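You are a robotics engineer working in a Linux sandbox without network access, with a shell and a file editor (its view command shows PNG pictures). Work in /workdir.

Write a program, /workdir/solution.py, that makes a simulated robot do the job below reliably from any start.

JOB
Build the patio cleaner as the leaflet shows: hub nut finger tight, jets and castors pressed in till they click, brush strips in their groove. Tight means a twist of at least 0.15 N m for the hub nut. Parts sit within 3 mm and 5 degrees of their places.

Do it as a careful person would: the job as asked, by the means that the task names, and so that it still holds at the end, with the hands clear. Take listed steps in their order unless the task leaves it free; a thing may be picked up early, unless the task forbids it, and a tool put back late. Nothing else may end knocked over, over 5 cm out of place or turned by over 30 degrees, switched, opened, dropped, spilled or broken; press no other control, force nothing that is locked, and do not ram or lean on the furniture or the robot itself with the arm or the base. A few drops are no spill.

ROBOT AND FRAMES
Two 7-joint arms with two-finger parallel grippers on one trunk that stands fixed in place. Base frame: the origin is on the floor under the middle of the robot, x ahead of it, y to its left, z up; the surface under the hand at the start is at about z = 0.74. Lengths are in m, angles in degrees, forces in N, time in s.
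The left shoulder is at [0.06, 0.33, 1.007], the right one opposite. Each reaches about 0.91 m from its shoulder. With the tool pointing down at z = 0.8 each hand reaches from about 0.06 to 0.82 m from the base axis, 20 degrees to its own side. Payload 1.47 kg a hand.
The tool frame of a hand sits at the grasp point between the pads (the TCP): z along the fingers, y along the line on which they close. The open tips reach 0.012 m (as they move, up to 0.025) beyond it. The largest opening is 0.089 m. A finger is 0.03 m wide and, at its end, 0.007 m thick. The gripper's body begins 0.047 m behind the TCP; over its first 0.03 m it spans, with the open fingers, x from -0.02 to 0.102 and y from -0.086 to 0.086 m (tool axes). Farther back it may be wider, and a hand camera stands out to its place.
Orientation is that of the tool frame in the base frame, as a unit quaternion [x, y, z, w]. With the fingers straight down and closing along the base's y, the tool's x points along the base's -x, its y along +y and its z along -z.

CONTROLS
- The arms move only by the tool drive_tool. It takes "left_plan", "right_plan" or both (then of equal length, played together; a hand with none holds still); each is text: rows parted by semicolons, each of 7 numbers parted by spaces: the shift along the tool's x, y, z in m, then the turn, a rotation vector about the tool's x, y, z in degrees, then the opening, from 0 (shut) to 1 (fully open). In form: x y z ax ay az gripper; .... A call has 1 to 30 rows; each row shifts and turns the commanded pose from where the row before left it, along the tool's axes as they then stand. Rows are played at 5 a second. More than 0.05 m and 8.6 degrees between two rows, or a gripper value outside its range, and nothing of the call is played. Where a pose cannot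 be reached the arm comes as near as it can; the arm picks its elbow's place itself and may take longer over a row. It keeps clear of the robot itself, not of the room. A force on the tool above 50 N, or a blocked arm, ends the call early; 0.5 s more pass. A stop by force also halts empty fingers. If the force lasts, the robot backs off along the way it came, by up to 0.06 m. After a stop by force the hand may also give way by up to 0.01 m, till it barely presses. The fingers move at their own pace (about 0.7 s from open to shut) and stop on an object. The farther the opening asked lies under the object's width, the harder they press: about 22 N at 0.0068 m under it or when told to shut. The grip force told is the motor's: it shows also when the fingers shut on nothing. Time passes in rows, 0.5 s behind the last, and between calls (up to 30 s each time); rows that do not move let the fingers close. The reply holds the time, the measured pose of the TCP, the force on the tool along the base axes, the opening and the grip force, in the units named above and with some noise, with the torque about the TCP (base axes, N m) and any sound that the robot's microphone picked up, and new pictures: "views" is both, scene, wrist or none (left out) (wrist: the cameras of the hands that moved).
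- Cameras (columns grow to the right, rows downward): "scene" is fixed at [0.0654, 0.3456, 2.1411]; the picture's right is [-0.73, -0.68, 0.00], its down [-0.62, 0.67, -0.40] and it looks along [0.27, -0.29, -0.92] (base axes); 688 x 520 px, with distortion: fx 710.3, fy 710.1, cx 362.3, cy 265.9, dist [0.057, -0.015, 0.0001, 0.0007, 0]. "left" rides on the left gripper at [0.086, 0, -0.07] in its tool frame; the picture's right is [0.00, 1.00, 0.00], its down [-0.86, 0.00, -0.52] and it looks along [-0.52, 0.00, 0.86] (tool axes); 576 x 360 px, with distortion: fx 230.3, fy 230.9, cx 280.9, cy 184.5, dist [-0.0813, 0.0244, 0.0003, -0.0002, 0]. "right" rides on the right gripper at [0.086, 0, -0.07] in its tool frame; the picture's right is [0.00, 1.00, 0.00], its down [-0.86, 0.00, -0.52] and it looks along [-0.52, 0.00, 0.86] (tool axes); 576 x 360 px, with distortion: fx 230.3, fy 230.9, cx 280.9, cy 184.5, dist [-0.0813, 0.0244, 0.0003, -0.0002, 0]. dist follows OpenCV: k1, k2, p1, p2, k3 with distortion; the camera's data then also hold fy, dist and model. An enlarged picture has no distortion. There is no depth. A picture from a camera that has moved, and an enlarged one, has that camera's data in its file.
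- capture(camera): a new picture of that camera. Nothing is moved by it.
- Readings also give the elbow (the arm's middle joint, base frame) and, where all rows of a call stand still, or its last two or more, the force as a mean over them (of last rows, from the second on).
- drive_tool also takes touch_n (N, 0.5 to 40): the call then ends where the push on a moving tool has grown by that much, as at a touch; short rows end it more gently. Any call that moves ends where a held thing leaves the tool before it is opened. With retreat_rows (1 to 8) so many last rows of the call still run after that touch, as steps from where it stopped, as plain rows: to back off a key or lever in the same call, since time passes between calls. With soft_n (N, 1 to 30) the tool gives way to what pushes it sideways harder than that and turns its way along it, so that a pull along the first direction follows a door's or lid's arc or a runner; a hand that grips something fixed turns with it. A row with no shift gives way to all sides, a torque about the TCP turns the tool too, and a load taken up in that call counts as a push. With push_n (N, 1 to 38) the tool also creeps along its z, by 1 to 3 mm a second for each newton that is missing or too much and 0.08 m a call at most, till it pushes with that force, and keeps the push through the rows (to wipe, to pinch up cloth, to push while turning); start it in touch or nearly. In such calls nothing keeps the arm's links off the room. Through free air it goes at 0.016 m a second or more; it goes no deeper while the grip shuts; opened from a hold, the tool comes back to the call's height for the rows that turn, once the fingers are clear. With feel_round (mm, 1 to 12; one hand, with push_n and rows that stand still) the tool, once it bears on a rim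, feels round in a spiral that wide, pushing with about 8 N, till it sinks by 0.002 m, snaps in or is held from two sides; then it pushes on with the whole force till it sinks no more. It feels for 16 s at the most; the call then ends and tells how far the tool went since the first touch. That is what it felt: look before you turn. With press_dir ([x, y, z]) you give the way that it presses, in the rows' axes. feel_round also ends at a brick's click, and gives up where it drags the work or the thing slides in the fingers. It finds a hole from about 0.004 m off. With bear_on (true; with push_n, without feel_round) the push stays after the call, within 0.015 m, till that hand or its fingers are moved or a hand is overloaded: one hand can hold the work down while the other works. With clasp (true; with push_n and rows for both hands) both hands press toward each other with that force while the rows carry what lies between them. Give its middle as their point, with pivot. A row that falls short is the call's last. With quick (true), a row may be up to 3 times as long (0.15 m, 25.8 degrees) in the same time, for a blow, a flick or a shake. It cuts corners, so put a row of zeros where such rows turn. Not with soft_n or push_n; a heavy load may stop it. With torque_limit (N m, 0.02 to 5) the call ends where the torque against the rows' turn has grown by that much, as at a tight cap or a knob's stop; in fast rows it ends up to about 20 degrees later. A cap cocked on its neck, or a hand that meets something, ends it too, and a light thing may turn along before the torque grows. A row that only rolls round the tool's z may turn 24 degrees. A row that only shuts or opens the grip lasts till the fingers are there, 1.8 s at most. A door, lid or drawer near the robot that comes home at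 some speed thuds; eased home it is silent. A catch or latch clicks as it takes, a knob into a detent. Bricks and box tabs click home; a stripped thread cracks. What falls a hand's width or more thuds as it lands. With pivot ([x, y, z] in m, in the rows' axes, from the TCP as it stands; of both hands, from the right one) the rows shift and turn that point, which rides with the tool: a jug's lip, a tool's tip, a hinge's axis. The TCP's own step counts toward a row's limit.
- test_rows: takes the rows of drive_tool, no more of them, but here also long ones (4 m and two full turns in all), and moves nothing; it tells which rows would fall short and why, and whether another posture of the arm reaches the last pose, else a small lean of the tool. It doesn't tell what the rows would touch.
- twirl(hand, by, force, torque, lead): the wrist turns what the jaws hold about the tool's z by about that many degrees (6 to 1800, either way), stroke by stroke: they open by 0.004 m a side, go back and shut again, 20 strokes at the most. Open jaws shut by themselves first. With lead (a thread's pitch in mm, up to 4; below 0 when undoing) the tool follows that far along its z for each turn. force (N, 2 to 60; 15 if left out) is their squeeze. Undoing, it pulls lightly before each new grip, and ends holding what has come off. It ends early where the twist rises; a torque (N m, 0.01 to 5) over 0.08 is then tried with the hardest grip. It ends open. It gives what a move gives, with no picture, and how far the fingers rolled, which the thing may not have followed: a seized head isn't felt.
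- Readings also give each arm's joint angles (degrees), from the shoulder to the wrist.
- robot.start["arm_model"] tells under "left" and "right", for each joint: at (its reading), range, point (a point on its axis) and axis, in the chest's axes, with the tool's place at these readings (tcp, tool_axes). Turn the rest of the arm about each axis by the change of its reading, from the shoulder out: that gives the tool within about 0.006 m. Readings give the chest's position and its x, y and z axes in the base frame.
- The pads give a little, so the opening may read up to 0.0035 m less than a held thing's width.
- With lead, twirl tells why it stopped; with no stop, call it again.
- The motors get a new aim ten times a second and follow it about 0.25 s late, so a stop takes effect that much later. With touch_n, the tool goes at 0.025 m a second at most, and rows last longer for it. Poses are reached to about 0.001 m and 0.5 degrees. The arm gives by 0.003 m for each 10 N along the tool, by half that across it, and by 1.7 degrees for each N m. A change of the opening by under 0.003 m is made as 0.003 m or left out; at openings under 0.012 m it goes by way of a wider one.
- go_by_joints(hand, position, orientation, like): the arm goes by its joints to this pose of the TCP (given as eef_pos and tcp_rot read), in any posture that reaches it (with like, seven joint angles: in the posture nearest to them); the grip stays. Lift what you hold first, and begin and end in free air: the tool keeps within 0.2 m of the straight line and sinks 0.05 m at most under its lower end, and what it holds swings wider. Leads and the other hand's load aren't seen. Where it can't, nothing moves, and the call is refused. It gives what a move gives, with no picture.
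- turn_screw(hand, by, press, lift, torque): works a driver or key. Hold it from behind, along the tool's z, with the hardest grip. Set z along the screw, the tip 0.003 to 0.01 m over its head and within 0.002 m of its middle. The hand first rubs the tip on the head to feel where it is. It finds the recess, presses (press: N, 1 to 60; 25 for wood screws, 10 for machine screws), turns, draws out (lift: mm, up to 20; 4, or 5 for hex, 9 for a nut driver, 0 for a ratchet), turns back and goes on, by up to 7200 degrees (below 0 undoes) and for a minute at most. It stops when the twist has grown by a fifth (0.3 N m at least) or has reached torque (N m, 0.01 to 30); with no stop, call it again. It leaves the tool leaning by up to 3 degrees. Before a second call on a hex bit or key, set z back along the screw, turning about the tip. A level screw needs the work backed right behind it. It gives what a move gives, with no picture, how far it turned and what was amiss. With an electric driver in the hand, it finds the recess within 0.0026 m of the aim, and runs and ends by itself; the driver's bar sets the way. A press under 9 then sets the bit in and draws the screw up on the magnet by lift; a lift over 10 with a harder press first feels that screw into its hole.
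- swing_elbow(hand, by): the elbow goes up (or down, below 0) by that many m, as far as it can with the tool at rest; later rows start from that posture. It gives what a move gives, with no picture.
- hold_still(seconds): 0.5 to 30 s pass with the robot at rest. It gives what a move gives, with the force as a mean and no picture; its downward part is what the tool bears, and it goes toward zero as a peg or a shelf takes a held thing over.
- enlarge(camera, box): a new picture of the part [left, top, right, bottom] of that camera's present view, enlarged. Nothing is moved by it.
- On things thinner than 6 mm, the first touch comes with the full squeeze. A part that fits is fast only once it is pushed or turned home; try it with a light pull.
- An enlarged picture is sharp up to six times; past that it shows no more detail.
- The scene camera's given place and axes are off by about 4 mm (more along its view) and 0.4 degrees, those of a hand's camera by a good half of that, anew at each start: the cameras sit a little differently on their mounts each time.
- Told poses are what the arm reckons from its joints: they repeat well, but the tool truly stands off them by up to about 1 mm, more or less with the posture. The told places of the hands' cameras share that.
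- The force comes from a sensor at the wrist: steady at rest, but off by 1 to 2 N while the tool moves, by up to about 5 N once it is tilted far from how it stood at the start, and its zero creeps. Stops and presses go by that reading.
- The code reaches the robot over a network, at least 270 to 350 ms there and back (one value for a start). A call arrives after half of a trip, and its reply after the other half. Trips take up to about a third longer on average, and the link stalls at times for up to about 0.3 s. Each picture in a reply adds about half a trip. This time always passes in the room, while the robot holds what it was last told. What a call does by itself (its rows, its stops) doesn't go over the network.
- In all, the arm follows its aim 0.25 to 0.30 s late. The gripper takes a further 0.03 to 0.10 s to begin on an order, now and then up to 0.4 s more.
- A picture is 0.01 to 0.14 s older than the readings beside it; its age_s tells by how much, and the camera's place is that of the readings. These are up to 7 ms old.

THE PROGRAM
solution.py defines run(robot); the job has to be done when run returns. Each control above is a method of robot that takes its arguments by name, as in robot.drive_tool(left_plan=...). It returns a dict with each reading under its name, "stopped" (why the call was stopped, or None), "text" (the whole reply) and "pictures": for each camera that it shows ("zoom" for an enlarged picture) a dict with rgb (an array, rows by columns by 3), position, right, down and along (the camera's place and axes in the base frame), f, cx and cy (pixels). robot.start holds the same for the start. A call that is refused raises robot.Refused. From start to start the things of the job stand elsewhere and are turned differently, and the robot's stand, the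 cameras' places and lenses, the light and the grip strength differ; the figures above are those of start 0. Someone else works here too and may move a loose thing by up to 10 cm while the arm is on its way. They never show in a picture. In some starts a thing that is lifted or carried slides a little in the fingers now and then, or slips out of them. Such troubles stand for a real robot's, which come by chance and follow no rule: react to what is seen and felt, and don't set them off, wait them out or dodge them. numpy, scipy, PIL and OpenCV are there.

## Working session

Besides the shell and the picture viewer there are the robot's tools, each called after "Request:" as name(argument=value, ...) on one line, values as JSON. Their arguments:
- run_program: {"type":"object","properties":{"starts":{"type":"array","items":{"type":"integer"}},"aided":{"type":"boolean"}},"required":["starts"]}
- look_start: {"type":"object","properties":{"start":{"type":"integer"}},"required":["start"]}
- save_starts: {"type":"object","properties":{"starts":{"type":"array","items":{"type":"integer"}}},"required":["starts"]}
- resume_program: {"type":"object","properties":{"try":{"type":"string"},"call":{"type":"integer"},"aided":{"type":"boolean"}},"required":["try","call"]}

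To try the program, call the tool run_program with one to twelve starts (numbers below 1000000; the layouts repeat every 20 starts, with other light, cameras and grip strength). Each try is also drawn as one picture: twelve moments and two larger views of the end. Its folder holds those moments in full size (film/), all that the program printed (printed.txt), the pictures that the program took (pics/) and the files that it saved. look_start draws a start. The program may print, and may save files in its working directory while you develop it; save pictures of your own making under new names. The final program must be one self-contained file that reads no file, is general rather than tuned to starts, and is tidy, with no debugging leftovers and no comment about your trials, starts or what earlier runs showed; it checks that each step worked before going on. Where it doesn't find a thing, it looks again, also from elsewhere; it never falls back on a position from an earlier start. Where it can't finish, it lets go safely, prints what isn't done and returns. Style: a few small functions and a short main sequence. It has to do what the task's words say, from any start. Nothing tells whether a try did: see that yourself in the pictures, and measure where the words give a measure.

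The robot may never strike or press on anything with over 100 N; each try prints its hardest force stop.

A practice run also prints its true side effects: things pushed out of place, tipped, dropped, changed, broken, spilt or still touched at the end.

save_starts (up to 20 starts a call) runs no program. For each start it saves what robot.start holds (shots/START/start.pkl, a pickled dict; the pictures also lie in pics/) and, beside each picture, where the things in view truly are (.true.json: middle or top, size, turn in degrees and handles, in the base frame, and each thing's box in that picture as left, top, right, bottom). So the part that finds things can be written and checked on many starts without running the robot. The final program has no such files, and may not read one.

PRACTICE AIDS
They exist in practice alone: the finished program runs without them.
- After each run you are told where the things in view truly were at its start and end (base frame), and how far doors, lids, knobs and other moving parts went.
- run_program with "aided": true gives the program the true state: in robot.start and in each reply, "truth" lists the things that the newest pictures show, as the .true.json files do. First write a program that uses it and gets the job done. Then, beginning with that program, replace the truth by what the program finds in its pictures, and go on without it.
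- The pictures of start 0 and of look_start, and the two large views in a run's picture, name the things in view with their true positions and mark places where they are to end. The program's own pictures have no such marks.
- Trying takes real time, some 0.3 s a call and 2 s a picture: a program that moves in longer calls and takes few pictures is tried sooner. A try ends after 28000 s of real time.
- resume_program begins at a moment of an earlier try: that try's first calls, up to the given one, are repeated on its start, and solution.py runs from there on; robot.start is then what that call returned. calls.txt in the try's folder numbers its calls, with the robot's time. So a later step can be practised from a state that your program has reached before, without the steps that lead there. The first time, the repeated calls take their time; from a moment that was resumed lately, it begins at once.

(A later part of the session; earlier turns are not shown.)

```bash
cd /workdir && cat dev/wrap.py dev/trace.py dev/vt.py dev/t12.py dev/zs.py dev/lg.sh dev/sum.py; ls dev runs
```

```text
# ======== dev wrapper
import pickle, time, builtins
np.set_printoptions(precision=1, suppress=True, linewidth=220)
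LOG = open('log.txt', 'w')
def log(*a):
    builtins.print('%6.1f' % (SPY[0].t if SPY else 0), *a, file=LOG, flush=True)
SPY = []
MID = {'castor': (0, 0, 6), 'jet': (0, 0, 1.5), 'bearing': (0, 0, 5), 'sleeve': (0, 0, 5), 'nut': (0, 0, 6.5), 'bar': (0, 0, 8), 'strip': (0, -12.3, 15.5), 'deck': (0, 0, 29)}
PLAIN = ('eef_pos', 'tcp_rot', 'ft_force', 'torque', 'grip_width', 'gripper_force', 'joint angles', 'elbow')
class Spy:
    def __init__(s, robot):
        s.r, s.start, s.Refused, s.n, s.k, s.t, s.truth = robot, robot.start, robot.Refused, 0, 0, 0, []
        SPY.append(s)
    def __getattr__(s, name):
        def f(**kw):
            r = getattr(s.r, name)(**kw); s.n += 1; s.t = r.get('t', s.t) or s.t
            if name == 'enlarge':
                s.k += 1; s.truth = r.get('truth') or []; r['pictures']['zoom']['truth'] = s.truth; r['pictures']['zoom']['k'] = s.k
                return r
            side = kw.get('hand') or ('left' if 'left_plan' in kw else 'right')
            extra = ['touched' if 'changed by as much' in l else l[:150] for l in r['text'].split('\n') if not l.startswith(('chest', 't:')) and l.split(':')[0].split('_', 1)[-1] not in PLAIN and 'joints allow' not in l and 'mean force' not in l and 'stops so far' not in l and 'every row is in reach' not in l]
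            opts = {k: v for k, v in kw.items() if 'plan' not in k and k not in ('hand', 'press_dir')}
            if name == 'test_rows':
                if extra: log('   #%d test_rows' % s.n, extra[:1])
            elif (extra or opts) and name != 'swing_elbow':
                log('   #%d %s %s' % (s.n, side[0], name if name != 'drive_tool' else ''), opts, np.array(r[side + '_eef_pos']) * 1000, 'w%.1f' % (r[side + '_grip_width'] * 1000), 'F', np.array(r[side + '_ft_force']), 'q', np.round(r[side + '_joint angles']).astype(int), extra)
            return r
        return f
def versus(kind, pose, truth=None):
    c = apply(pose, MID[kind]); T = [t for t in (SPY[0].truth if truth is None else truth) if kind in t['name']]
    if not T: return '%s %s (no truth)' % (kind, c)
    t = min(T, key=lambda t: length(np.array(t['centre']) * 1000 - c))
    return '%s %s err %s tilt %.0f/%d yaw %.1f/%.1f' % (kind, c.round().astype(int), c - np.array(t['centre']) * 1000, angle_between(pose[:3, 2], UP), t['tilt'], azimuth(pose[:3, 0]), t['yaw'])
_init = Picture.__init__
def _pinit(s, data, mount=MOUNT, grey=None):
    _init(s, data, mount, grey); s.truth = data.get('truth'); s.k = data.get('k')
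    d = {k: v for k, v in data.items()}; d['mount'], d['grey'] = mount, grey
    pickle.dump(d, open('z%03d.pkl' % s.k, 'wb'))
Picture.__init__ = _pinit
def keep(name, **kw): pickle.dump(kw, open(name + '.pkl', 'wb'))


_PREV = {}
def trace(name, show):
    f = globals()[name]
    def g(*a, **k):
        t0 = time.process_time(); r = f(*a, **k)
        try: msg = show(r, *a, **k)
        except Exception as e: msg = 'SHOWERR %r' % e
        if msg is not None: log('%s z%d #%d [%.0fs]' % (name, SPY[0].k, SPY[0].n, time.process_time() - t0), msg)
        return r
    globals()[name] = g
def state(world): return dict(deck=world.deck, board=world.board, leaflet=world.leaflet, loose=[(p.kind, p.pose, p.quality) for p in world.loose], built=[(p.kind, p.pose, p.quality) for p in world.built])
def _toolstr(h, T): return '%s %s lean %.0f cam%+.0f roll %.0f' % (h.side[0], T[:3, 3].round().astype(int), angle_between(T[:3, 2], -UP), np.degrees(np.arcsin(T[2, 0])), wrap(heading(T) - azimuth(T[:3, 3] - h.shoulder)))
def _insp(r, h, w, p):
    keep('insp%03d' % (SPY[0].k - 1), kind=p.kind, pose=p.pose, **state(w))
    return 'NONE for %s %s q%.2f' % (p.kind, p.place.round(), p.quality) if r is None else '%s q%.2f' % (versus(r.kind, r.pose), r.quality)
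def _fp(r, pics, w, kinds):
    if len(pics) == 1: keep('tile%03d' % pics[0].k, **state(w))
def _mh(r, h, kind, g):
    keep('held%03d' % SPY[0].k, kind=kind, guess=g, pose=r[0], width=h.width)
    return '%s q%.2f slide %s' % (versus(kind, h.aim @ r[0]), r[1], difference(g, r[0]))
_fit = fit
def fit(*a, **k):
    _PREV['fit'] = _fit(*a, **k); return _PREV['fit']
trace('find_workplace', lambda r, h: r and '%s %s %.0f' % (r.deck[:2, 3], r.leaflet[:2, 3], azimuth(r.leaflet[:3, 0])))
trace('calibrate', lambda r, *a: '%s res %.2f %s' % (difference(MOUNT, r[0]), r[3], versus('deck', r[2])))
trace('find_parts', _fp)
trace('scan', lambda r, h, w, *a: ' '.join('%s(%d,%d)%.2f' % (p.kind[:3], *p.place[:2], p.quality) for p in w.loose))
trace('inspect', _insp)
trace('choose_transfer', lambda r, hs, w, p: 'NONE' if r[0] is None else _toolstr(r[0], r[1].pose) + ' w%.0f+%.0f' % (r[1].width, r[1].opening - r[1].width) + ' in hand %s' % apply(inverse(r[1].pose) @ p.pose, GRIPPED[p.kind][0] * UP) + ('' if r[2] is None else ' RELAY %s' % r[2][:3, 3]))
trace('pick', lambda r, h, w, p, g: '%s w%.1f fit q%.2f d %s' % ('FAILED' if r is None else 'ok', h.width, _PREV['fit'][1], difference(p.pose, _PREV['fit'][0])))
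trace('measure_held', _mh)
trace('follow_deck', lambda r, w, pics, *a: (keep('deck%03d' % pics[-1].k, ks=[p.k for p in pics], **state(w)), '%s %s' % (r, versus('deck', w.deck, pics[-1].truth)))[1])
trace('line_up', lambda r, h, *a: 'LOST' if r[0] is None else _toolstr(h, r[0]))
trace('lower_in', lambda r, h, k, end: '%s off %s' % (r, h.aim[:3, 3] - end[:3, 3]))
trace('press_home', lambda r, *a: r)
trace('screw_down', lambda r, *a: r)
trace('look_at_seat', lambda r, h, w, k, s: '%s q%.2f off %s %s' % (versus(k, r[1].pose), r[1].quality, r[1].place - (w.deck @ r[0])[:3, 3], ['bar %.1f' % azimuth(p.pose[:3, 0]) for p in w.built if p.kind == 'bar' and k == 'jet']))
trace('travel', lambda r, h, w, g: None if r else 'SHORT %s miss %s q %s' % (_toolstr(h, g), difference(g, h.pose), np.round(h.reply[h.side + '_joint angles']).astype(int)))
def _inst(r, hs, w, k):
    keep('state%04d' % SPY[0].n, cal=[(h.mount, h.grey) for h in hs], **state(w)); return '======== %s %s' % (k, r)
trace('install', _inst)
_run = run
def run(robot):
    try: _run(Spy(robot))
    except Exception:
        import traceback; log(traceback.format_exc()); raise
    finally:
        T = robot.capture(camera='scene').get('truth') or []
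        log('END', SPY[0].n, [(t['name'].split()[-1], t['centre'], t['yaw'], t['tilt']) for t in T if 'deck' in t['name'] or 'bar' in t['name']])
"""dev helpers for offline vision tests"""
import pickle, glob, sys, time, os
import numpy as np, cv2
from PIL import Image
np.set_printoptions(precision=2, suppress=True, linewidth=200)
for f in sorted(glob.glob('/workdir/src/[a-d]_*.py')): exec(compile(open(f).read(), f, 'exec'))
def load(f): return pickle.load(open(f, 'rb'))
def pic(f, mount=MOUNT, grey=None):
    d = load(f); p = Picture(d, mount, grey); p.rgb = d['rgb']; p.truth = d.get('truth') or []; p.name = f; return p
def overlay(p, items, k=2, crop=None, text=None, gain=1.3):
    im = cv2.resize(np.clip(p.rgb * gain, 0, 255).astype(np.uint8), None, fx=k, fy=k, interpolation=cv2.INTER_CUBIC); allp = []
    for shape, pose in items:
        P, _ = shape.edges(apply(inverse(pose), p.camera[:3, 3])); uv = (p.project(apply(pose, P)) + .5) * k - .5; allp.append(uv)
        for u, v in uv:
            if abs(u) < 1e4 and abs(v) < 1e4: cv2.circle(im, (int(u * 16), int(v * 16)), 12, (255, 0, 255), -1, cv2.LINE_AA, 4)
    if crop:
        uv = np.vstack(allp); c = ((uv.min(0) + uv.max(0)) / 2); 
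        im = cv2.getRectSubPix(im, crop, (float(round(c[0])), float(round(c[1]))))
    if text: cv2.putText(im, text, (3, 14), 0, 0.45, (255, 255, 0), 1, cv2.LINE_AA)
    return im
def sheet(ims, cols, out='/workdir/pics/a.png'):
    h = max(i.shape[0] for i in ims); w = max(i.shape[1] for i in ims)
    M = np.zeros((h * ((len(ims) + cols - 1) // cols), w * cols, 3), np.uint8)
    for k, i in enumerate(ims): M[k // cols * h:k // cols * h + i.shape[0], k % cols * w:k % cols * w + i.shape[1]] = i
    Image.fromarray(M).save(out)
def tr(p, name, near=None):
    c = [t for t in p.truth if name in t['name']]
    if not c: return None
    if near is None: return min(c, key=lambda t: length(p.project(np.array(t['centre']) * 1000) - [288, 179]))
    return min(c, key=lambda t: length(np.array(t['centre']) * 1000 - near))
MID = {'castor': (0, 0, 6), 'jet': (0, 0, 1.5), 'bearing': (0, 0, 5), 'sleeve': (0, 0, 5), 'nut': (0, 0, 6.5), 'bar': (0, 0, 8), 'strip': (0, -12.3, 15.5), 'deck': (0, 0, 29)}
def zp(d, k, mount=None):
    f = glob.glob(f'/workdir/runs/{d}/z{k:03d}.pkl')[0]; x = load(f); return pic(f, x['mount'] if mount is None else mount, x['grey'])
def vs(kind, pose, p):
    c = apply(pose, MID[kind]); t = tr(p, kind, c)
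    if t is None: return 'none'
    return 'err %s tilt %.1f/%d yaw %.1f/%.0f' % ((c - np.array(t['centre']) * 1000).round(1), angle_between(pose[:3, 2], UP), t['tilt'], azimuth(pose[:3, 0]), t['yaw'])
exec(open('/workdir/dev/vt.py').read())
for f in sorted(glob.glob('/workdir/src/[e-g]_*.py')): exec(compile(open(f).read(), f, 'exec'))
class R: start=load('/workdir/shots/15/start.pkl')
L,H=Hand(R,'left'),Hand(R,'right')
d='008_start15'; st=load(f'/workdir/runs/{d}/insp024.pkl'); W=World(shift(445,-100,750),st['leaflet'])
mr=calibrate([zp(d,k) for k in (15,16,17)],shift(445,-100,750))[0]; ml=calibrate([zp(d,k) for k in (3,4,5)],shift(445,-100,750))[0]
for f in sorted(glob.glob(f'/workdir/runs/{d}/insp*.pkl')):
    k=int(f[-7:-4]); st=load(f); P=[zp(d,j,ml if k<15 else mr) for j in (k,k+1)]; t0=time.time()
    F=find_parts(P,W,[st['kind']]); W.add(F)
    for p in []: print(k,p.kind,'%.2f'%p.quality,vs(p.kind,p.pose,P[0]),'%.1fs'%(time.time()-t0))
W.built=[Part('bar',SEATS['bar'][0])]
print(len(gripper_skin(30,20)))
for p in [p for p in W.loose if p.kind in LYING]:
    if p.kind=='bar': W.built=[]
    else: W.built=[Part('bar',SEATS['bar'][0])]*(p.kind not in('bearing','sleeve'))
    t0=time.time(); room=Room(W,p); t1=time.time(); h=nearest_first((L,H),p.place)[0]
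    for T in ((release_poses(W,p.kind),),lay_downs(W,p)):
        w=next(transfers(h,room,p,*T),None)
        if w: g=w[0]; print(g.width,g.opening,end=' '); w=(g.pose,w[1]); e=w[1]@inverse(p.pose)@w[0]; print(p.kind,p.place.round(),h.side,'lean %.0f %.0f'%(angle_between(w[0][:3,2],-UP),angle_between(e[:3,2],-UP)),'cam %.1f %.1f'%(w[0][2,0],e[2,0]),apply(inverse(w[0])@p.pose,GRIPPED[p.kind][0]*UP).round(1),w[1][:3,3].round(),'%.1f %.1fs'%(t1-t0,time.time()-t1)); break
        else: print(p.kind,p.place.round(),'none','%.1fs'%(time.time()-t1))
import sys,pickle,glob,numpy as np,cv2
from PIL import Image
d=sys.argv[1]; ks=eval(sys.argv[2]); cols=int(sys.argv[3]); sc=float(sys.argv[4]) if len(sys.argv)>4 else .6
ims=[]
for k in ks:
    dd,k=(glob.glob(f'/workdir/runs/{d}_start{k[0]}')[0],k[1]) if isinstance(k,tuple) else (glob.glob(f'/workdir/runs/{d}*')[0],k)
    im=cv2.resize(pickle.load(open(f'{dd}/z{k:03d}.pkl','rb'))['rgb'],(int(576*sc),int(360*sc)),interpolation=cv2.INTER_AREA); cv2.putText(im,dd.split('start')[-1]+'/'+str(k),(3,14),0,.5,(255,255,0),1,cv2.LINE_AA); ims.append(im)
ims+=[ims[0]*0]*(-len(ims)%cols)
Image.fromarray(np.vstack([np.hstack(ims[i:i+cols]) for i in range(0,len(ims),cols)])).save('/workdir/pics/a.png')
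#!/bin/bash
# usage: lg.sh rundir from to [width]  (robot time window)
awk -v a=$2 -v b=$3 '($1+0>=a && $1+0<=b)' /workdir/runs/$1/log.txt | sed -E "s/ +/ /g; s/ \]/]/g; s/\[ /[/g; s/ q \[[^]]*\]//; s/\{'touch_n': ([0-9]+)\}/touch\1/; s/\[0s\] //" | grep -v -E "^ ?[0-9.]+ #[0-9]+ [lr] touch[0-9]+ .*\[\]$" | cut -c1-${4:-200}
import sys,glob,re
for d in sorted(glob.glob(f'/workdir/runs/{sys.argv[1]}_start*'),key=lambda d:int(d.split('start')[-1])):
    L=open(d+'/log.txt').read().split('\n'); out=[]; ev=[]
    for l in L:
        t=l.split()[0].split('.')[0] if l.strip() else ''
        if 'inspect' in l and 'NONE' in l: ev.append('none@'+t)
        elif 'choose_transfer' in l and 'NONE' in l: ev.append('NOPLAN@'+t)
        elif 'RELAY' in l: ev.append('relay')
        elif ' pick ' in l and 'FAILED' in l: ev.append('pickfail@'+t)
        elif 'LOST' in l: ev.append('LOST@'+t)
        elif 'feel_round' in l: ev.append('f')
        elif re.search(r'(lower_in|press_home|screw_down|follow_deck) .*\] False',l): ev.append(l.split()[1]+'F@'+t)
        elif 'SHORT' in l: ev.append('short@'+t)
        elif 'blocked' in l or 'above 50' in l: ev.append('BLOCK@'+t)
        elif 'thud' in l: ev.append('thud@'+t)
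        elif 'look_at_seat' in l: ev.append('.')
        elif '========' in l: out.append(l.split()[-2][:3]+('' if l.endswith('True') else '!FAIL')+''.join(' '+e for e in ev if ev!=['.']).replace(' .','.')); ev=[]
        elif 'Error' in l: ev.append(l)
        elif ' END ' in l: ev.append('END %ss'%t)
    print(d.split('start')[-1]+':',' | '.join(out),ev)
dev:
decks.pkl
e1.py
e2.py
e3.py
e4.py
e5.py
fits.pkl
geo.py
grey.pkl
last.sh
lg.sh
lib0.py
lib1.py
m1.py
m2.py
m3.py
mk.sh
mont.py
mounts.pkl
sum.py
t1.py
t10.py
t11.py
t12.py
t2.py
t3.py
t4.py
t5.py
t6.py
t7.py
t8.py
t9.py
trace.py
truth.py
vt.py
wrap.py
x1.py
x2.npy
zs.py

runs:
002_start2
003_start7
004_start2
005_start7
006_start1
006_start21
007_start0
007_start1
007_start2
007_start3
007_start4
007_start5
007_start6
007_start7
007_start8
007_start9
008_start15
009_start13
010_start1
010_start10
010_start15
010_start16
010_start2
010_start3
010_start5
010_start8
```

View /workdir/start0/pics/000_scene.png

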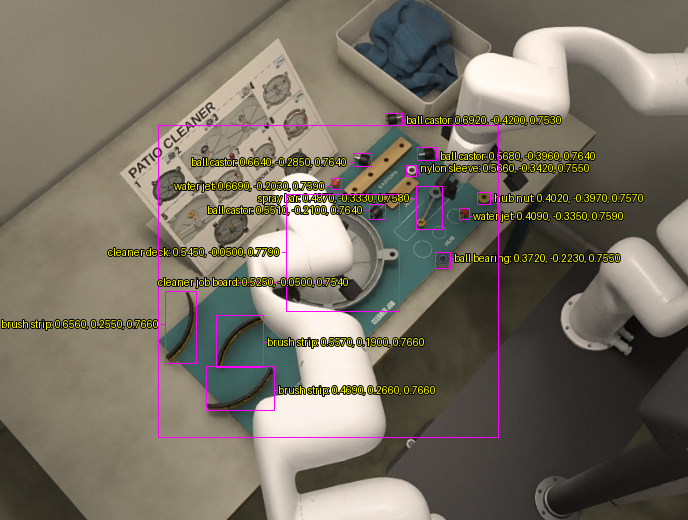

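```bash
cd /workdir && dev/lg.sh 010_start1 0 166 260; echo; dev/lg.sh 010_start1 232 345 260; ls runs/010_start1 | grep -v '^z\|^held\|^deck\|^tile' | tr '\n' ' '
```

```text
 23.7 find_workplace z2 #8 [2s] [441.6 -1.] [638.6 -93.] 2
 40.5 calibrate z5 #14 [0.7 -1.6 4.9 0.1 0.2 0.1] res 0.12 deck [446 0 779] err [1.2 -0.5 0.1] tilt 0/0 yaw 0.1/-90.0
 86.8 calibrate z11 #32 [2.3 0.4 -3.2 -0. 0. -0.] res 0.10 deck [445 0 779] err [0. 0.1 0.] tilt 0/0 yaw 0.0/-90.0
 134.8 scan z17 #45 [40s] bar(377,-250)0.69 sle(424,-312)0.61 nut(323,-339)0.61 jet(596,73)0.57 str(556,268)0.57 cas(569,-236)0.56 bea(269,-145)0.56 cas(604,-177)0.49 cas(565,-309)0.49 str(469,259)0.49 jet(484,-283)0.47 str(380,250)0.47 cas(523,-216)0.38
 147.5 inspect z19 #50 [1s] bearing [265 -143 752] err [0.3 -0.3 -0.5] tilt 39/39 yaw -90.1/-127.0 q0.78
 147.5 choose_transfer z19 #50 [1s] NONE
 157.0 inspect z21 #55 [1s] bearing [265 -143 753] err [0.3 -0.4 -0.4] tilt 39/39 yaw -90.6/-127.0 q0.75
 157.0 choose_transfer z21 #55 [1s] NONE

 232.6 inspect z37 #95 [1s] bearing [265 -144 753] err [0.5 -0.5 -0.4] tilt 39/39 yaw -90.2/-127.0 q0.77
 232.6 choose_transfer z37 #95 [1s] NONE
 232.6 install z37 #95 [15s] ======== bearing False
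 243.7 inspect z39 #100 [1s] sleeve [425 -312 755] err [-0. 0.2 0.4] tilt 0/0 yaw -0.0/-25.0 q0.71
 243.7 choose_transfer z39 #101 r [425 -312 777] lean 0 cam+0 roll -2 w22+10 in hand [0. 0. 22.]
 258.2 pick z40 #109 ok w21.5 fit q0.80 d [-0.2 0.2 -0.4 -0. -0.3 0.]
 261.6 measure_held z41 #111 sleeve [445 -1 828] err [-1.4 -0.7 -2.4] tilt 1/0 yaw 45.0/20.0 q0.74 slide [-0.8 0.2 1.8 -0.2 -0.5 -0.]
 261.6 follow_deck z42 #112 True deck [444 0 778] err [-0.7 -0.1 -1.] tilt 0/0 yaw 0.1/-90.0
 261.6 line_up z42 #112 [1s] r [445 0 800] lean 1 cam+1 roll 5
 269.7 lower_in z42 #114 True off [0. 0. 0.]
 281.4 follow_deck z46 #124 [2s] True deck [444 1 778] err [-0.8 0.8 -0.7] tilt 0/0 yaw 0.2/-90.0
 281.4 look_at_seat z46 #124 [2s] sleeve [444 2 772] err [-0.7 2.3 7.4] tilt 5/0 yaw 0.1/17.0 q0.47 off [0. 1.1 -2.1] []
 293.7 scan z48 #129 [10s] bar(377,-250)0.69 nut(323,-339)0.61 jet(596,73)0.57 str(556,268)0.57 cas(569,-236)0.56 cas(523,-217)0.54 bea(268,-144)0.50 cas(604,-177)0.49 cas(565,-309)0.49 str(469,259)0.49 jet(484,-283)0.47 sle(444,1)0.47 str(380,250)0.47
 309.3 inspect z50 #134 NONE for sleeve [444. 2. 767.] q0.47
 318.5 scan z52 #138 [4s] bar(377,-250)0.69 nut(323,-339)0.61 jet(595,73)0.58 str(556,268)0.57 cas(569,-236)0.56 cas(523,-217)0.54 bea(268,-144)0.50 cas(604,-177)0.49 cas(565,-309)0.49 str(469,259)0.49 jet(484,-283)0.47 str(380,250)0.47 sle(296,2)0.34
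 330.2 inspect z54 #143 [1s] NONE for sleeve [297. 3. 758.] q0.34
 341.4 scan z56 #147 [8s] bar(377,-250)0.69 nut(323,-339)0.61 jet(595,73)0.58 str(556,268)0.57 cas(569,-236)0.56 cas(523,-217)0.54 bea(268,-144)0.53 cas(604,-177)0.49 cas(565,-309)0.49 str(469,259)0.49 jet(484,-283)0.47 str(380,250)0.47
calls.txt film film.png insp018.pkl insp020.pkl insp022.pkl insp024.pkl insp026.pkl insp028.pkl insp030.pkl insp032.pkl insp034.pkl insp036.pkl insp038.pkl insp049.pkl insp053.pkl insp084.pkl insp115.pkl insp133.pkl insp148.pkl insp153.pkl insp158.pkl insp162.pkl insp167.pkl insp171.pkl insp181.pkl insp185.pkl insp189.pkl insp193.pkl insp197.pkl insp201.pkl insp205.pkl insp209.pkl insp213.pkl insp217.pkl insp221.pkl insp225.pkl insp229.pkl insp233.pkl insp237.pkl insp246.pkl insp254.pkl insp259.pkl insp264.pkl insp272.pkl insp277.pkl insp282.pkl insp286.pkl insp297.pkl insp306.pkl insp315.pkl insp324.pkl log.txt pics printed.txt solution.py state0095.pkl state0326.pkl state0355.pkl state0427.pkl state0660.pkl state0871.pkl state0917.pkl state0955.pkl state1030.pkl state1159.pkl state1192.pkl state1222.pkl state1251.pkl state1282.pkl 
```

```bash
cd /workdir && python3 dev/zs.py 010 "[(1,18),(1,19),(2,20),(2,21),(8,18),(8,19)]" 3 0.7; grep -E "inspect|choose|test_rows" runs/010_start2/log.txt | head -8 | cut -c1-420; grep -E "inspect|choose|pick" runs/010_start8/log.txt | head -3 | cut -c1-220; grep -E "inspect|choose|test_rows" runs/010_start3/log.txt | sed -n 1,10p | cut -c1-420
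```

```text
 144.3 inspect z19 #49 [1s] bearing [ 266 -239  753] err [ 0.1 -1.1 -0.9] tilt 41/41 yaw -90.0/106.0 q0.75
 144.3    #50 test_rows ['right hand would fall short: row 2, 3, 4, 5, 6 (row 2: joint 2, 4 at its end (1 is at the shoulder); short by 0.032 m and 29.0 degrees; another postur']
 144.3    #51 test_rows ['right hand would fall short: row 1, 2, 3, 4, 5, 6, 7 (row 1: joint 2, 4 at its end (1 is at the shoulder); short by 0.004 m and 4.0 degrees; another p']
 144.3    #52 test_rows ['right hand would fall short: row 1, 2, 3, 4, 5, 6, 7 (row 1: joint 2, 4 at its end (1 is at the shoulder); short by 0.004 m and 4.0 degrees; another p']
 144.3    #53 test_rows ['right hand would fall short: row 2, 3, 4, 5 (row 2: joint 2, 4 at its end (1 is at the shoulder); short by 0.016 m and 15.0 degrees; another posture o']
 144.3    #54 test_rows ['right hand would fall short: row 1, 2, 3, 4, 5, 6, 7 (row 1: joint 2, 4 at its end (1 is at the shoulder); short by 0.004 m and 4.0 degrees; another p']
 144.3    #55 test_rows ['right hand would fall short: row 2, 3, 4, 5, 6 (row 2: joint 2, 4 at its end (1 is at the shoulder); short by 0.016 m and 15.0 degrees; another postur']
 144.3    #56 test_rows ['right hand would fall short: row 2, 3, 4, 5, 6 (row 2: joint 2, 4 at its end (1 is at the shoulder); short by 0.032 m and 29.0 degrees; another postur']
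 142.2 inspect z19 #45 [1s] bearing [ 316 -284  752] err [ 0.5  0.1 -1.4] tilt 35/36 yaw -90.4/-30.0 q0.77
 157.4 choose_transfer z19 #70 [0s] l [ 313 -284  775] lean 30 cam+30 roll 67 w32+10 in hand [-10.   -0.   21.6]
 175.9 pick z20 #78 [0s] ok w31.5 fit q0.73 d [-0.1 -0.7  0.3  0.   0.2  0.4]
 140.6 inspect z19 #45 [1s] bearing [ 423 -171  755] err [-0.2 -0.5 -0.4] tilt 0/0 yaw 91.4/-124.0 q0.74
 140.6 choose_transfer z19 #46 [0s] r [ 423 -171  776] lean 0 cam-0 roll 2 w32+10 in hand [ 0.   0.  21.6]
 188.7 inspect z28 #74 [1s] sleeve [447 -84 755] err [-0.1 -0.5  0.1] tilt 0/0 yaw 0.0/-97.0 q0.76
 188.7 choose_transfer z28 #75 [0s] r [447 -84 777] lean 0 cam+0 roll -13 w22+10 in hand [ 0. -0. 22.]
 228.0 inspect z33 #95 [1s] sleeve [ 458 -135  755] err [-0.8 -0.9 -0.3] tilt 0/0 yaw 137.8/-97.0 q0.76
 228.0 choose_transfer z33 #96 [0s] r [ 458 -135  777] lean 0 cam-0 roll 5 w22+10 in hand [ 0. -0. 22.]
 279.1 inspect z42 #125 [2s] bar [ 527 -250  758] err [-0.5 -0.2  0.2] tilt 0/0 yaw 90.1/-90.0 q0.72
 279.1 choose_transfer z42 #125 [0s] NONE
 288.2 inspect z44 #130 [2s] bar [ 527 -250  758] err [-0.5 -0.2  0.2] tilt 0/0 yaw 90.1/-90.0 q0.73
 288.2 choose_transfer z44 #130 [0s] NONE
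```

View /workdir/pics/a.png

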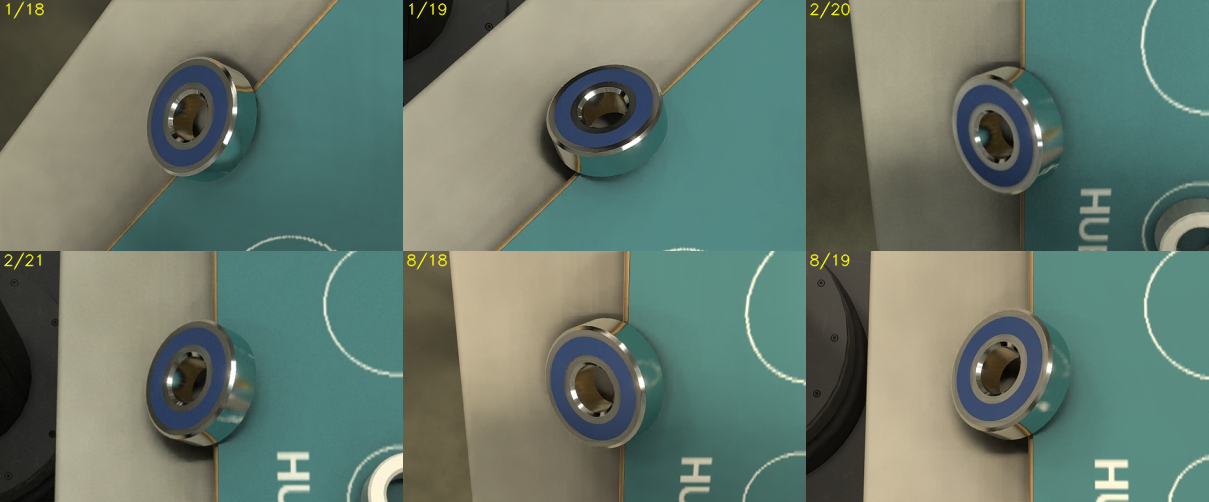

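```bash
cd /workdir && grep -n -E "choose|inspect" runs/010_start2/log.txt | tail -14 | head -4| cut -c1-200; echo; dev/lg.sh 010_start8 640 735 250; echo; dev/lg.sh 010_start10 855 1035 230 | grep -v "scan"; ls runs/010_start10 | grep insp | tr '\n' ' '
```

```text
1688:3060.6 inspect z295 #2527 [2s] castor [ 479 -218  763] err [-0.4 -0.8 -1.3] tilt 90/90 yaw -122.7/-123.0 q0.49
1689:3060.6 choose_transfer z295 #2527 [1s] NONE
1690:3070.5 inspect z297 #2532 [2s] castor [ 479 -218  763] err [-0.4 -0.8 -1.2] tilt 90/90 yaw -122.7/-123.0 q0.50
1691:3070.5 choose_transfer z297 #2532 [1s] NONE

 646.7 inspect z67 #256 [1s] jet [468 -367 759] err [-0. -0.9 -0.5] tilt 93/93 yaw -18.7/-33.0 q0.69
 646.7 choose_transfer z67 #257 [1s] r [454 -363 778] lean 60 cam+60 roll -16 w24+10 in hand [-10. 5.5 21.9] RELAY [349.2 -280.2 759.5]
 663.6 pick z68 #265 ok w23.2 fit q0.66 d [-0.2 0.9 0.1 0.2 -0.1 -0.1]
 667.0 measure_held z69 #267 jet [348 -280 791] err [0. 0.8 1.6] tilt 94/93 yaw -48.9/-64.0 q0.72 slide [1.6 0.1 -1.9 0.1 -0. 0.6]
 670.7 #269 r touch3 [339.1 -272.7 778.8] w23.2 F [-0.7 0.7 1.1] ['touched']
 682.4 #274 r {} [345.8 -292.5 890.7] w88.3 F [-0.7 0.3 -0.3] ['right hand out of reach, approached as far as the arm can: row 20 (row 20: joint 6, 7 at its end (1 is at the shoulder); short by 0.004 m and 8.0 degr']
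 683.6 travel z69 #275 SHORT r [348 -296 893] lean 3 cam-3 roll 83 miss [-1.6 2.9 -1.6 -1.8 -2.8 -7.2]
 685.5 #277 r {} [344.8 -293. 890.2] w88.3 F [-0.5 0.6 0.] ['right hand out of reach, approached as far as the arm can: row 2 (row 2: joint 6, 7 at its end (1 is at the shoulder); short by 0.015 m and 7.0 degree']
 686.7 travel z70 #278 SHORT r [348 -381 851] lean 39 cam+39 roll 100 miss [-2.7 87.7 39.4 -42.9 -0. -7.9]
 686.7 inspect z71 #279 [1s] jet [348 -282 759] err [-0. -0. -0.] tilt 93/93 yaw -48.3/-63.0 q0.68
 686.7 #280 test_rows ['right hand would fall short: row 2, 3, 4, 5, 6, 7, 8 (row 2: joint 2, 7 at its end (1 is at the shoulder); short by 0.006 m and 17.0 degrees; another ']
 686.7 #281 test_rows ['right hand would fall short: row 2, 3, 4, 5, 6, 7, 8 (row 2: joint 2, 7 at its end (1 is at the shoulder); short by 0.006 m and 17.0 degrees; another ']
 686.7 #282 test_rows ['right hand would fall short: row 2, 3, 4, 5, 6, 7, 8 (row 2: joint 2, 7 at its end (1 is at the shoulder); short by 0.006 m and 17.0 degrees; another ']
 686.7 #283 test_rows ["right hand would fall short: row 2, 3, 4 (row 2: the arm would meet the robot's body; short by 0.002 m and 5.0 degrees; another posture of the arm rea"]
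 686.7 #284 test_rows ['right hand would fall short: row 2, 3, 4, 5, 6, 7, 8 (row 2: joint 2, 7 at its end (1 is at the shoulder); short by 0.006 m and 17.0 degrees; another ']
 686.7 #285 test_rows ['right hand would fall short: row 2, 3, 4, 5, 6, 7, 8 (row 2: joint 2, 7 at its end (1 is at the shoulder); short by 0.006 m and 17.0 degrees; another ']
 686.7 #286 test_rows ["right hand would fall short: row 2, 3, 4, 7, 8 (row 2: the arm would meet the robot's body; short by 0.001 m and 3.0 degrees; another posture of the a"]
 686.7 #287 test_rows ['right hand would fall short: row 2, 3, 4, 5, 6, 7, 8 (row 2: joint 2, 7 at its end (1 is at the shoulder); short by 0.006 m and 17.0 degrees; another ']
 686.7 #288 test_rows ['right hand would fall short: row 2, 3, 4, 5, 6, 7, 8 (row 2: joint 2, 7 at its end (1 is at the shoulder); short by 0.006 m and 17.0 degrees; another ']
 686.7 #289 test_rows ['right hand would fall short: row 2, 3, 4, 5, 6, 7, 8, 9 (row 2: joint 2, 7 at its end (1 is at the shoulder); short by 0.006 m and 17.0 degrees; anoth']
 686.7 choose_transfer z71 #290 [1s] r [344 -286 778] lean 0 cam+0 roll 33 w18+10 in hand [-0. 0. 19.5] RELAY [350. -281.8 759.5]
 707.8 pick z72 #299 ok w17.7 fit q0.74 d [0.5 0. -0. -0.1 0.1 -0.3]
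 710.8 measure_held z73 #301 jet [348 -283 789] err [0.4 -0.3 -1.] tilt 94/94 yaw -80.1/-124.0 q0.75 slide [-0.5 0.5 0.1 0.1 1.1 1.9]
 723.8 #308 r {} [347.4 -292.9 888.4] w88.8 F [-0.4 0.5 0.1] ['right hand out of reach, approached as far as the arm can: row 11 (row 11: joint 6, 7 at its end (1 is at the shoulder); short by 0.004 m and 7.0 degr']
 725.0 travel z73 #309 SHORT r [348 -297 893] lean 3 cam-3 roll 83 miss [-0.9 3.7 -4.5 0.4 -0.3 -9.5]
 726.9 #311 r {} [346.4 -293.4 888.4] w88.8 F [-0.5 0.5 0.2] ['right hand out of reach, approached as far as the arm can: row 2 (row 2: joint 6, 7 at its end (1 is at the shoulder); short by 0.015 m and 7.0 degree']
 728.1 travel z74 #312 SHORT r [348 -381 851] lean 39 cam+39 roll 100 miss [-2. 88.2 37.4 -40.7 3.1 -9.2]
 728.1 inspect z75 #313 [1s] jet [350 -279 759] err [0.7 0.5 -0.1] tilt 93/93 yaw -76.7/-175.0 q0.62
 728.1 #314 test_rows ["right hand would fall short: row 3, 4, 5, 6, 7, 8, 9 (row 3: the arm would meet the robot's body; short by 0.007 m and 23.0 degrees; another posture o"]
 728.1 #315 test_rows ["right hand would fall short: row 3, 4, 5, 6, 8, 9 (row 3: the arm would meet the robot's body; short by 0.011 m and 34.0 degrees; another posture of t"]
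 728.1 #316 test_rows ["right hand would fall short: row 3, 4, 5, 6, 8, 9 (row 3: the arm would meet the robot's body; short by 0.011 m and 34.0 degrees; another posture of t"]
 728.1 #317 test_rows ["right hand would fall short: row 3, 4, 5, 6, 7, 8, 9, 10 (row 3: the arm would meet the robot's body; short by 0.011 m and 34.0 degrees; another postu"]
 728.1 #318 test_rows ["right hand would fall short: row 3, 4, 5, 6, 8, 9 (row 3: the arm would meet the robot's body; short by 0.011 m and 34.0 degrees; another posture of t"]
 728.1 #319 test_rows ["right hand would fall short: row 3, 4, 5, 6, 8, 9 (row 3: the arm would meet the robot's body; short by 0.011 m and 34.0 degrees; another posture of t"]
 728.1 #320 test_rows ["right hand would fall short: row 3, 4, 5, 6 (row 3: the arm would meet the robot's body; short by 0.011 m and 35.0 degrees; another posture of the arm"]
 728.1 #321 test_rows ["right hand would fall short: row 3, 4, 5, 6, 8, 9 (row 3: the arm would meet the robot's body; short by 0.011 m and 34.0 degrees; another posture of t"]
 728.1 #322 test_rows ["right hand would fall short: row 3, 4, 5, 6, 7, 8, 9 (row 3: the arm would meet the robot's body; short by 0.011 m and 34.0 degrees; another posture o"]
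 728.1 #323 test_rows ["right hand would fall short: row 3, 4, 5, 6 (row 3: the arm would meet the robot's body; short by 0.007 m and 23.0 degrees; another posture of the arm"]
 728.1 #324 test_rows ["right hand would fall short: row 3, 4, 5, 6, 8, 9 (row 3: the arm would meet the robot's body; short by 0.007 m and 23.0 degrees; another posture of t"]
 734.6 #325 r {} [345.2 -292.4 899.3] w88.8 F [-0.8 0.5 -0.3] ['right hand out of reach, approached as far as the arm can: row 1 (row 1: joint 6, 7 at its end (1 is at the shoulder); short by 0.025 m and 0.0 degree']

 856.6 follow_deck z104 #383 [2s] True deck [494 -2 779] err [-0.5 -0.2 -0.4] tilt 0/0 yaw -2.6/-92.0
 856.6 look_at_seat z104 #383 [2s] castor [393 -94 798] err [0.3 -0.3 -0.7] tilt 0/0 yaw -137.6/-95.0 q0.65 off [0.3 -0.4 0.8] []
 856.6 install z104 #383 [7s] ======== castor True
 868.8 inspect z106 #388 [4s] NONE for castor [604. -384. 753.] q0.47
 888.9 inspect z110 #397 [1s] castor [573 -217 773] err [-0.4 0. -0.9] tilt 0/0 yaw 1.9/-90.0 q0.60
 888.9 choose_transfer z110 #398 r [573 -217 795] lean 0 cam+0 roll 3 w26+10 in hand [0. 0. 16.9]
 903.7 pick z111 #406 ok w25.5 fit q0.67 d [0.2 0.1 0.1 0.1 -0.2 0.]
 906.4 measure_held z112 #408 castor [585 -103 827] err [-0.1 -0.5 -0.8] tilt 0/1 yaw 12.3/-79.0 q0.73 slide [0.2 -0.3 -0.3 -0.1 -0.1 0.]
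 906.4 follow_deck z113 #409 True deck [493 -2 778] err [-0.9 0.3 -0.8] tilt 0/0 yaw -2.7/-92.0
 906.4 line_up z113 #409 [1s] r [585 -103 823] lean 0 cam-0 roll 3
 911.8 lower_in z113 #411 True off [0. 0. 0.]
 921.0 #417 r touch3 [586. -102.3 845.8] w0.0 F [-0.4 -1.3 0.5] ['touched']
 923.2 #418 r {'push_n': 14} [586.6 -101.2 844.7] w0.0 F [-1.1 -1.6 14.2] []
 925.5 #419 r {'push_n': 19} [586.4 -102.1 844.] w0.0 F [-4.5 -2.9 21.2] ['heard: snap']
 926.8 press_home z113 #420 True
 940.3 follow_deck z117 #431 [2s] True deck [493 -2 778] err [-0.8 0.4 -0.7] tilt 0/0 yaw -2.4/-92.0
 940.3 look_at_seat z117 #431 [3s] castor [585 -102 798] err [-0.6 -0.2 -1.1] tilt 0/0 yaw -47.4/-77.0 q0.64 off [0.2 -0.4 0.6] []
 940.3 install z117 #431 [12s] ======== castor True
 951.7 inspect z119 #436 NONE for castor [746. -137. 754.] q0.32
1030.6 inspect z132 #467 [4s] NONE for castor [604. -384. 753.] q0.47
insp018.pkl insp027.pkl insp036.pkl insp045.pkl insp054.pkl insp058.pkl insp069.pkl insp077.pkl insp081.pkl insp090.pkl insp105.pkl insp109.pkl insp118.pkl insp131.pkl insp144.pkl insp157.pkl insp170.pkl insp183.pkl insp192.pkl insp201.pkl insp216.pkl 
```

```bash
cd /workdir && dev/lg.sh 010_start15 800 1500 250 | grep -v "scan\|follow_deck\|push_n\|look_at" | cut -c1-230 | head -90
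```

```text
 804.6 #340 l touch6 [335.6 -183. 832.9] w25.6 F [2.4 2.6 0.] ['touched']
 822.9 lower_in z84 #341 True off [0.3 2.5 -3.]
 832.1 #346 l {} [343.3 -192.6 856.4] w0.0 F [-0.2 0.4 0.3] ['left hand out of reach, approached as far as the arm can: row 9 (row 9: the arm is stretched; short by 0.003 m and 7.0 degrees)']
 833.3 travel z84 #347 SHORT l [343 -196 855] lean 0 cam+0 roll 0 miss [-0.6 3.1 1.5 -5.6 -3.1 0.5]
 840.9 press_home z84 #351 True
 854.4 #360 l {} [342.9 -166. 920.3] w88.8 F [0.4 0.1 0.5] ['left hand out of reach, approached as far as the arm can: row 6 (row 6: joint 6 at its end (1 is at the shoulder); short by 0.004 m and 2.0 degrees)']
 856.0 travel z86 #361 SHORT l [343 -184 932] lean 3 cam-3 roll -29 miss [-0.4 17.7 -11.1 -8.7 0.2 0.1]
 856.0 install z88 #363 [8s] ======== castor True
 860.7 #364 l {} [342.8 -165.7 938.7] w88.8 F [-0.1 0. 0.5] ['left hand out of reach, approached as far as the arm can: row 1 (row 1: joint 6 at its end (1 is at the shoulder); short by 0.022 m and 0.0 degrees)']
 865.6 #367 r {} [407.3 -370.6 928.4] w88.8 F [-0.1 0.4 0.4] ['right hand out of reach, approached as far as the arm can: row 7 (row 7: the arm would meet the other arm; short by 0.005 m and 1.0 degrees)']
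 865.6 travel z88 #367 SHORT r [544 -214 867] lean 26 cam+16 roll -7 miss [-136.3 -156.3 61.8 14.7 1.8 -24.8]
 869.0 inspect z90 #370 [2s] castor [602 -253 752] err [-1.3 -0.2 -1.1] tilt 90/90 yaw -98.8/82.0 q0.52
 872.1 #371 l {} [343.7 -164.9 943.7] w88.8 F [0.2 0. 0.8] ['left hand out of reach, approached as far as the arm can: row 1 (row 1: joint 6 at its end (1 is at the shoulder); short by 0.017 m and 0.0 degrees)']
 873.3 #373 test_rows ['right hand would fall short: row 4, 5, 6, 7 (row 4: the arm would meet the other arm; short by 0.093 m and 32.0 degrees; no clear posture reaches the ']
 874.8 #374 l {} [342.6 -162.9 951.2] w88.8 F [0. 0.3 0.6] ['left hand out of reach, approached as far as the arm can: row 1 (row 1: joint 6 at its end (1 is at the shoulder); short by 0.009 m and 0.0 degrees)']
 876.0 #376 test_rows ['right hand would fall short: row 4, 5, 6, 7, 8 (row 4: the arm would meet the other arm; short by 0.072 m and 34.0 degrees; another posture of the arm']
 884.2 choose_transfer z90 #379 r [590 -251 775] lean 40 cam+40 roll -17 w26+4 in hand [-10. 0. 21.9]
 897.9 pick z91 #387 ok w25.6 fit q0.70 d [1.9 0. 0.2 -0. -0.1 0.3]
 901.9 #388 r {} [406.9 -47.9 858.1] w25.6 F [-0.1 -0.1 -0.8] ['right hand out of reach, approached as far as the arm can: row 14 (row 14: joint 1 at its end (1 is at the shoulder); short by 0.017 m and 6.0 degrees']
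 903.1 travel z91 #389 SHORT r [347 19 839] lean 50 cam-50 roll 38 miss [60.2 -66.7 19.3 12. -25.9 -12.9]
 903.1 measure_held z92 #390 castor [409 -67 843] err [0.5 -0.5 0.7] tilt 29/28 yaw -17.8/89.0 q0.77 slide [0.9 0. -1.5 -0.1 -0.2 0.2]
 906.2 #392 r {} [407.4 -47.9 860.1] w25.6 F [-0.4 0. -0.9] ['right hand out of reach, approached as far as the arm can: row 2 (row 2: joint 1 at its end (1 is at the shoulder); short by 0.022 m and 8.0 degrees)']
 907.4 travel z93 #393 SHORT r [349 17 840] lean 50 cam-50 roll 39 miss [58.5 -64.8 20.1 11.7 -26.1 -12.9]
 907.4 measure_held z94 #394 castor [409 -67 845] err [0.6 -0.8 1.3] tilt 29/28 yaw -17.7/89.0 q0.77 slide [-0. -0. 0. 0. -0. -0.1]
 910.4 #396 r {} [406.9 -47.9 860.6] w25.6 F [-0.2 -0.2 -0.9] ['right hand out of reach, approached as far as the arm can: row 2 (row 2: joint 1 at its end (1 is at the shoulder); short by 0.022 m and 8.0 degrees)']
 911.6 travel z95 #397 SHORT r [348 17 840] lean 50 cam-50 roll 39 miss [58.8 -64.7 20.8 11.8 -26. -13.]
 911.6 measure_held z96 #398 castor [409 -67 845] err [0.6 -0.7 1.3] tilt 28/28 yaw -17.7/89.0 q0.77 slide [0. -0. -0. 0. -0. -0.]
 914.6 #400 r {} [406.9 -47.9 860.6] w25.6 F [-0.2 -0.2 -0.9] ['right hand out of reach, approached as far as the arm can: row 2 (row 2: joint 1 at its end (1 is at the shoulder); short by 0.022 m and 8.0 degrees)']
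 915.9 travel z97 #401 SHORT r [348 17 840] lean 50 cam-50 roll 39 miss [58.7 -64.7 20.7 11.7 -26. -13.]
 915.9 measure_held z98 #402 castor [409 -67 845] err [0.6 -0.7 1.3] tilt 29/28 yaw -17.7/89.0 q0.77 slide [-0. 0. 0. -0. 0. 0.]
 918.9 #404 r {} [406.9 -47.9 860.6] w25.6 F [-0.2 -0.2 -0.9] ['right hand out of reach, approached as far as the arm can: row 2 (row 2: joint 1 at its end (1 is at the shoulder); short by 0.022 m and 8.0 degrees)']
 920.1 travel z99 #405 SHORT r [348 17 840] lean 50 cam-50 roll 39 miss [58.6 -64.7 20.7 11.7 -26. -13.]
 920.1 measure_held z100 #406 castor [409 -67 845] err [0.7 -0.7 1.3] tilt 28/28 yaw -17.7/89.0 q0.77 slide [0.1 -0. -0.1 0. 0. -0.1]
 923.1 #408 r {} [406.9 -47.9 860.6] w25.6 F [-0.1 -0.2 -0.8] ['right hand out of reach, approached as far as the arm can: row 2 (row 2: joint 1 at its end (1 is at the shoulder); short by 0.022 m and 8.0 degrees)']
 924.4 travel z101 #409 SHORT r [348 17 840] lean 50 cam-50 roll 39 miss [58.7 -64.6 20.8 11.8 -25.9 -12.9]
 924.4 measure_held z102 #410 castor [409 -67 845] err [0.6 -0.7 1.3] tilt 28/28 yaw -17.7/89.0 q0.77 slide [-0. -0. 0. -0. -0.1 0.]
 924.4 line_up z103 #411 [4s] LOST
 953.1 inspect z107 #422 [4s] castor [364 -122 768] err [0.2 -1.1 0.8] tilt 90/90 yaw 47.9/48.0 q0.63
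 953.1 choose_transfer z107 #422 [1s] NONE
 967.7 inspect z109 #427 [1s] castor [481 -293 764] err [-0.8 -1.4 -0.5] tilt 90/90 yaw 134.0/135.0 q0.59
 967.7 choose_transfer z109 #428 [1s] r [479 -287 787] lean 33 cam+29 roll 42 w26+10 in hand [-10. 0. 21.9] RELAY [329.8 -315. 763.]
 983.5 pick z110 #436 ok w26.0 fit q0.63 d [-0.5 1.1 -0.2 -0. 0. 0.7]
 989.0 measure_held z111 #438 castor [330 -322 791] err [-0.5 0.3 -0.1] tilt 91/90 yaw 14.1/15.0 q0.68 slide [-0.4 -0. 2.1 0.1 -0.9 -0.3]
1009.7 inspect z113 #449 [2s] castor [332 -322 766] err [-0.2 -1.2 2.5] tilt 90/90 yaw 14.5/15.0 q0.53
1009.7 choose_transfer z113 #450 r [337 -343 780] lean 50 cam+50 roll 107 w26+10 in hand [-0. -0. 21.9]
1024.8 pick z114 #458 ok w25.6 fit q0.60 d [-0.1 0.9 -0.3 -0.2 -0.1 -0.]
1034.6 measure_held z115 #464 castor [347 -5 831] err [0.1 -0.4 0.7] tilt 2/1 yaw -46.2/32.0 q0.71 slide [-1.3 -0.1 1. 0. 1.6 -0.1]
1034.6 line_up z115 #464 r [360 7 824] lean 42 cam-42 roll -5
1039.2 lower_in z115 #466 True off [0. 0. 0.]
1049.6 #472 r touch3 [347.8 -4.9 845.1] w0.0 F [-0.1 0. 1.3] ['touched']
1055.4 press_home z115 #475 True
1069.2 install z119 #486 [27s] ======== castor True
1081.8 inspect z121 #491 [2s] castor [480 -433 765] err [-0.8 -0.1 1.1] tilt 90/90 yaw 163.6/163.0 q0.56
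1081.8 choose_transfer z121 #492 r [478 -420 787] lean 42 cam+38 roll -100 w26+4 in hand [-10. -0. 21.9]
1099.4 pick z122 #500 ok w26.0 fit q0.67 d [0.7 0.1 -0.2 0.4 -0.1 -0.4]
1104.0 measure_held z123 #502 castor [532 -201 829] err [-0.9 -0.7 0.2] tilt 1/1 yaw -136.5/-81.0 q0.74 slide [-1.6 0.1 1.3 -0.2 -0.7 0.3]
1104.0 line_up z123 #502 r [545 -224 814] lean 50 cam-50 roll -75
1108.7 lower_in z123 #504 True off [0. 0. 0.]
1123.4 press_home z123 #512 True
1136.9 install z127 #523 [5s] ======== castor True
1149.7 inspect z129 #528 [6s] castor [363 -122 769] err [-0.7 -0.9 0.9] tilt 90/90 yaw 48.0/48.0 q0.61
1149.7 choose_transfer z129 #529 [1s] r [373 -122 792] lean 25 cam+19 roll -73 w26+4 in hand [-10. -0. 21.9] RELAY [325. -317.9 763.1]
1172.7 pick z130 #537 ok w26.0 fit q0.67 d [1.2 -0.2 -0.2 -0. -0.1 -0.1]
1175.9 measure_held z131 #539 castor [328 -320 791] err [-0.7 -0.4 -0.4] tilt 90/90 yaw 47.6/48.0 q0.70 slide [-1.1 -0. 1. -0. -0.6 0.1]
1194.2 inspect z133 #549 [1s] castor [330 -323 765] err [-0.8 -0.6 1.7] tilt 90/90 yaw 48.4/48.0 q0.62
1194.2 choose_transfer z133 #550 r [345 -336 781] lean 30 cam-30 roll -40 w26+10 in hand [-5. 0. 21.9]
1211.4 pick z134 #558 ok w25.6 fit q0.64 d [0.8 0.2 -0.2 0.3 0.4 0.2]
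1221.4 measure_held z135 #564 castor [537 -8 825] err [-1.8 1.1 0.1] tilt 1/0 yaw 119.1/83.0 q0.70 slide [-0. -0.1 1. 0.2 -0.7 0.5]
1221.4 line_up z136 #565 [1s] r [521 -14 823] lean 60 cam+60 roll -6
1226.4 #567 r touch6 [521.7 -14.5 833.1] w25.6 F [-0.2 1. -0.3] ['touched']
1244.9 lower_in z136 #568 True off [-0.5 -0.8 -2.3]
1253.5 #573 r {} [531. -10.9 860.] w0.0 F [0.6 0. 0.7] ['right hand out of reach, approached as far as the arm can: row 7 (row 7: joint 1 at its end (1 is at the shoulder); short by 0.003 m and 4.0 degrees)']
1254.8 travel z136 #574 SHORT r [536 -7 855] lean 0 cam+0 roll 0 miss [-5.5 -3.8 4.6 8.9 -16.5 -2.7]
1263.0 press_home z136 #578 True
1266.3 #580 r {} [534.6 -13.6 862.7] w88.8 F [0. 0.6 0.2] ['right hand out of reach, approached as far as the arm can: row 2 (row 2: joint 1 at its end (1 is at the shoulder); short by 0.017 m and 7.0 degrees)']
1267.5 travel z136 #581 SHORT r [496 -5 926] lean 14 cam+3 roll 13 miss [38.5 -8.6 -63.8 19.7 -4.3 -16.4]
1273.2 install z140 #587 [13s] ======== castor True
1293.6 inspect z142 #595 [2s] strip [612 230 755] err [-0.6 -0.1 0.2] tilt 90/91 yaw 107.5/108.0 q0.63
1293.6 choose_transfer z142 #596 [1s] l [612 230 789] lean 0 cam+0 roll -62 w31+10 in hand [-0. -5.5 21.6] RELAY [516.8 335.5 759.8]
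1311.7 pick z143 #605 ok w30.8 fit q0.71 d [0.8 0.2 0.1 0.1 0.1 0.1]
1317.6 measure_held z144 #608 [1s] strip [513 357 796] err [-5. 2.2 -0.3] tilt 36/35 yaw 170.6/180.0 q0.69 slide [-5.8 -1. 2.5 -0.7 11.2 -0.3]
1321.7 #610 l touch3 [527.8 325.7 786.6] w30.8 F [-1.6 -0.3 2.1] ['touched']
1324.4 #612 l {} [527.5 323.4 788.8] w38.4 F [-1.7 0.1 0.5] ['left hand out of reach, approached as far as the arm can: row 2 (row 2: joint 6, 7 at its end (1 is at the shoulder); short by 0.005 m and 0.0 degrees']
1336.2 inspect z146 #619 [2s] strip [520 369 755] err [-0.6 0.3 0.2] tilt 90/91 yaw -168.4/-168.0 q0.57
1336.2 choose_transfer z146 #620 [1s] l [520 369 789] lean 0 cam-0 roll 7 w31+10 in hand [-0. -5.5 21.6] RELAY [479.8 335.5 759.8]
1351.7 pick z147 #628 ok w30.8 fit q0.70 d [-0.2 0.1 0.1 -0.6 -0. -0.1]
1356.8 measure_held z148 #631 [1s] strip [477 357 794] err [-3.7 3.3 -1.8] tilt 36/35 yaw 166.8/180.0 q0.70 slide [-6.1 -1. 4.3 -0.6 16. -0.2]
1360.8 #633 l touch3 [493.5 325. 789.5] w30.8 F [-1.5 0. 0.6] ['touched']
1363.8 #635 l {} [496.5 313.3 797.9] w38.4 F [-1.4 -0.1 0.4] ['left hand out of reach, approached as far as the arm can: row 4 (row 4: joint 6, 7 at its end (1 is at the shoulder); short by 0.006 m and 0.0 degrees']
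1374.0 inspect z150 #641 [2s] strip [480 366 755] err [-0.5 0.9 0.4] tilt 90/91 yaw -164.3/-164.0 q0.55
```

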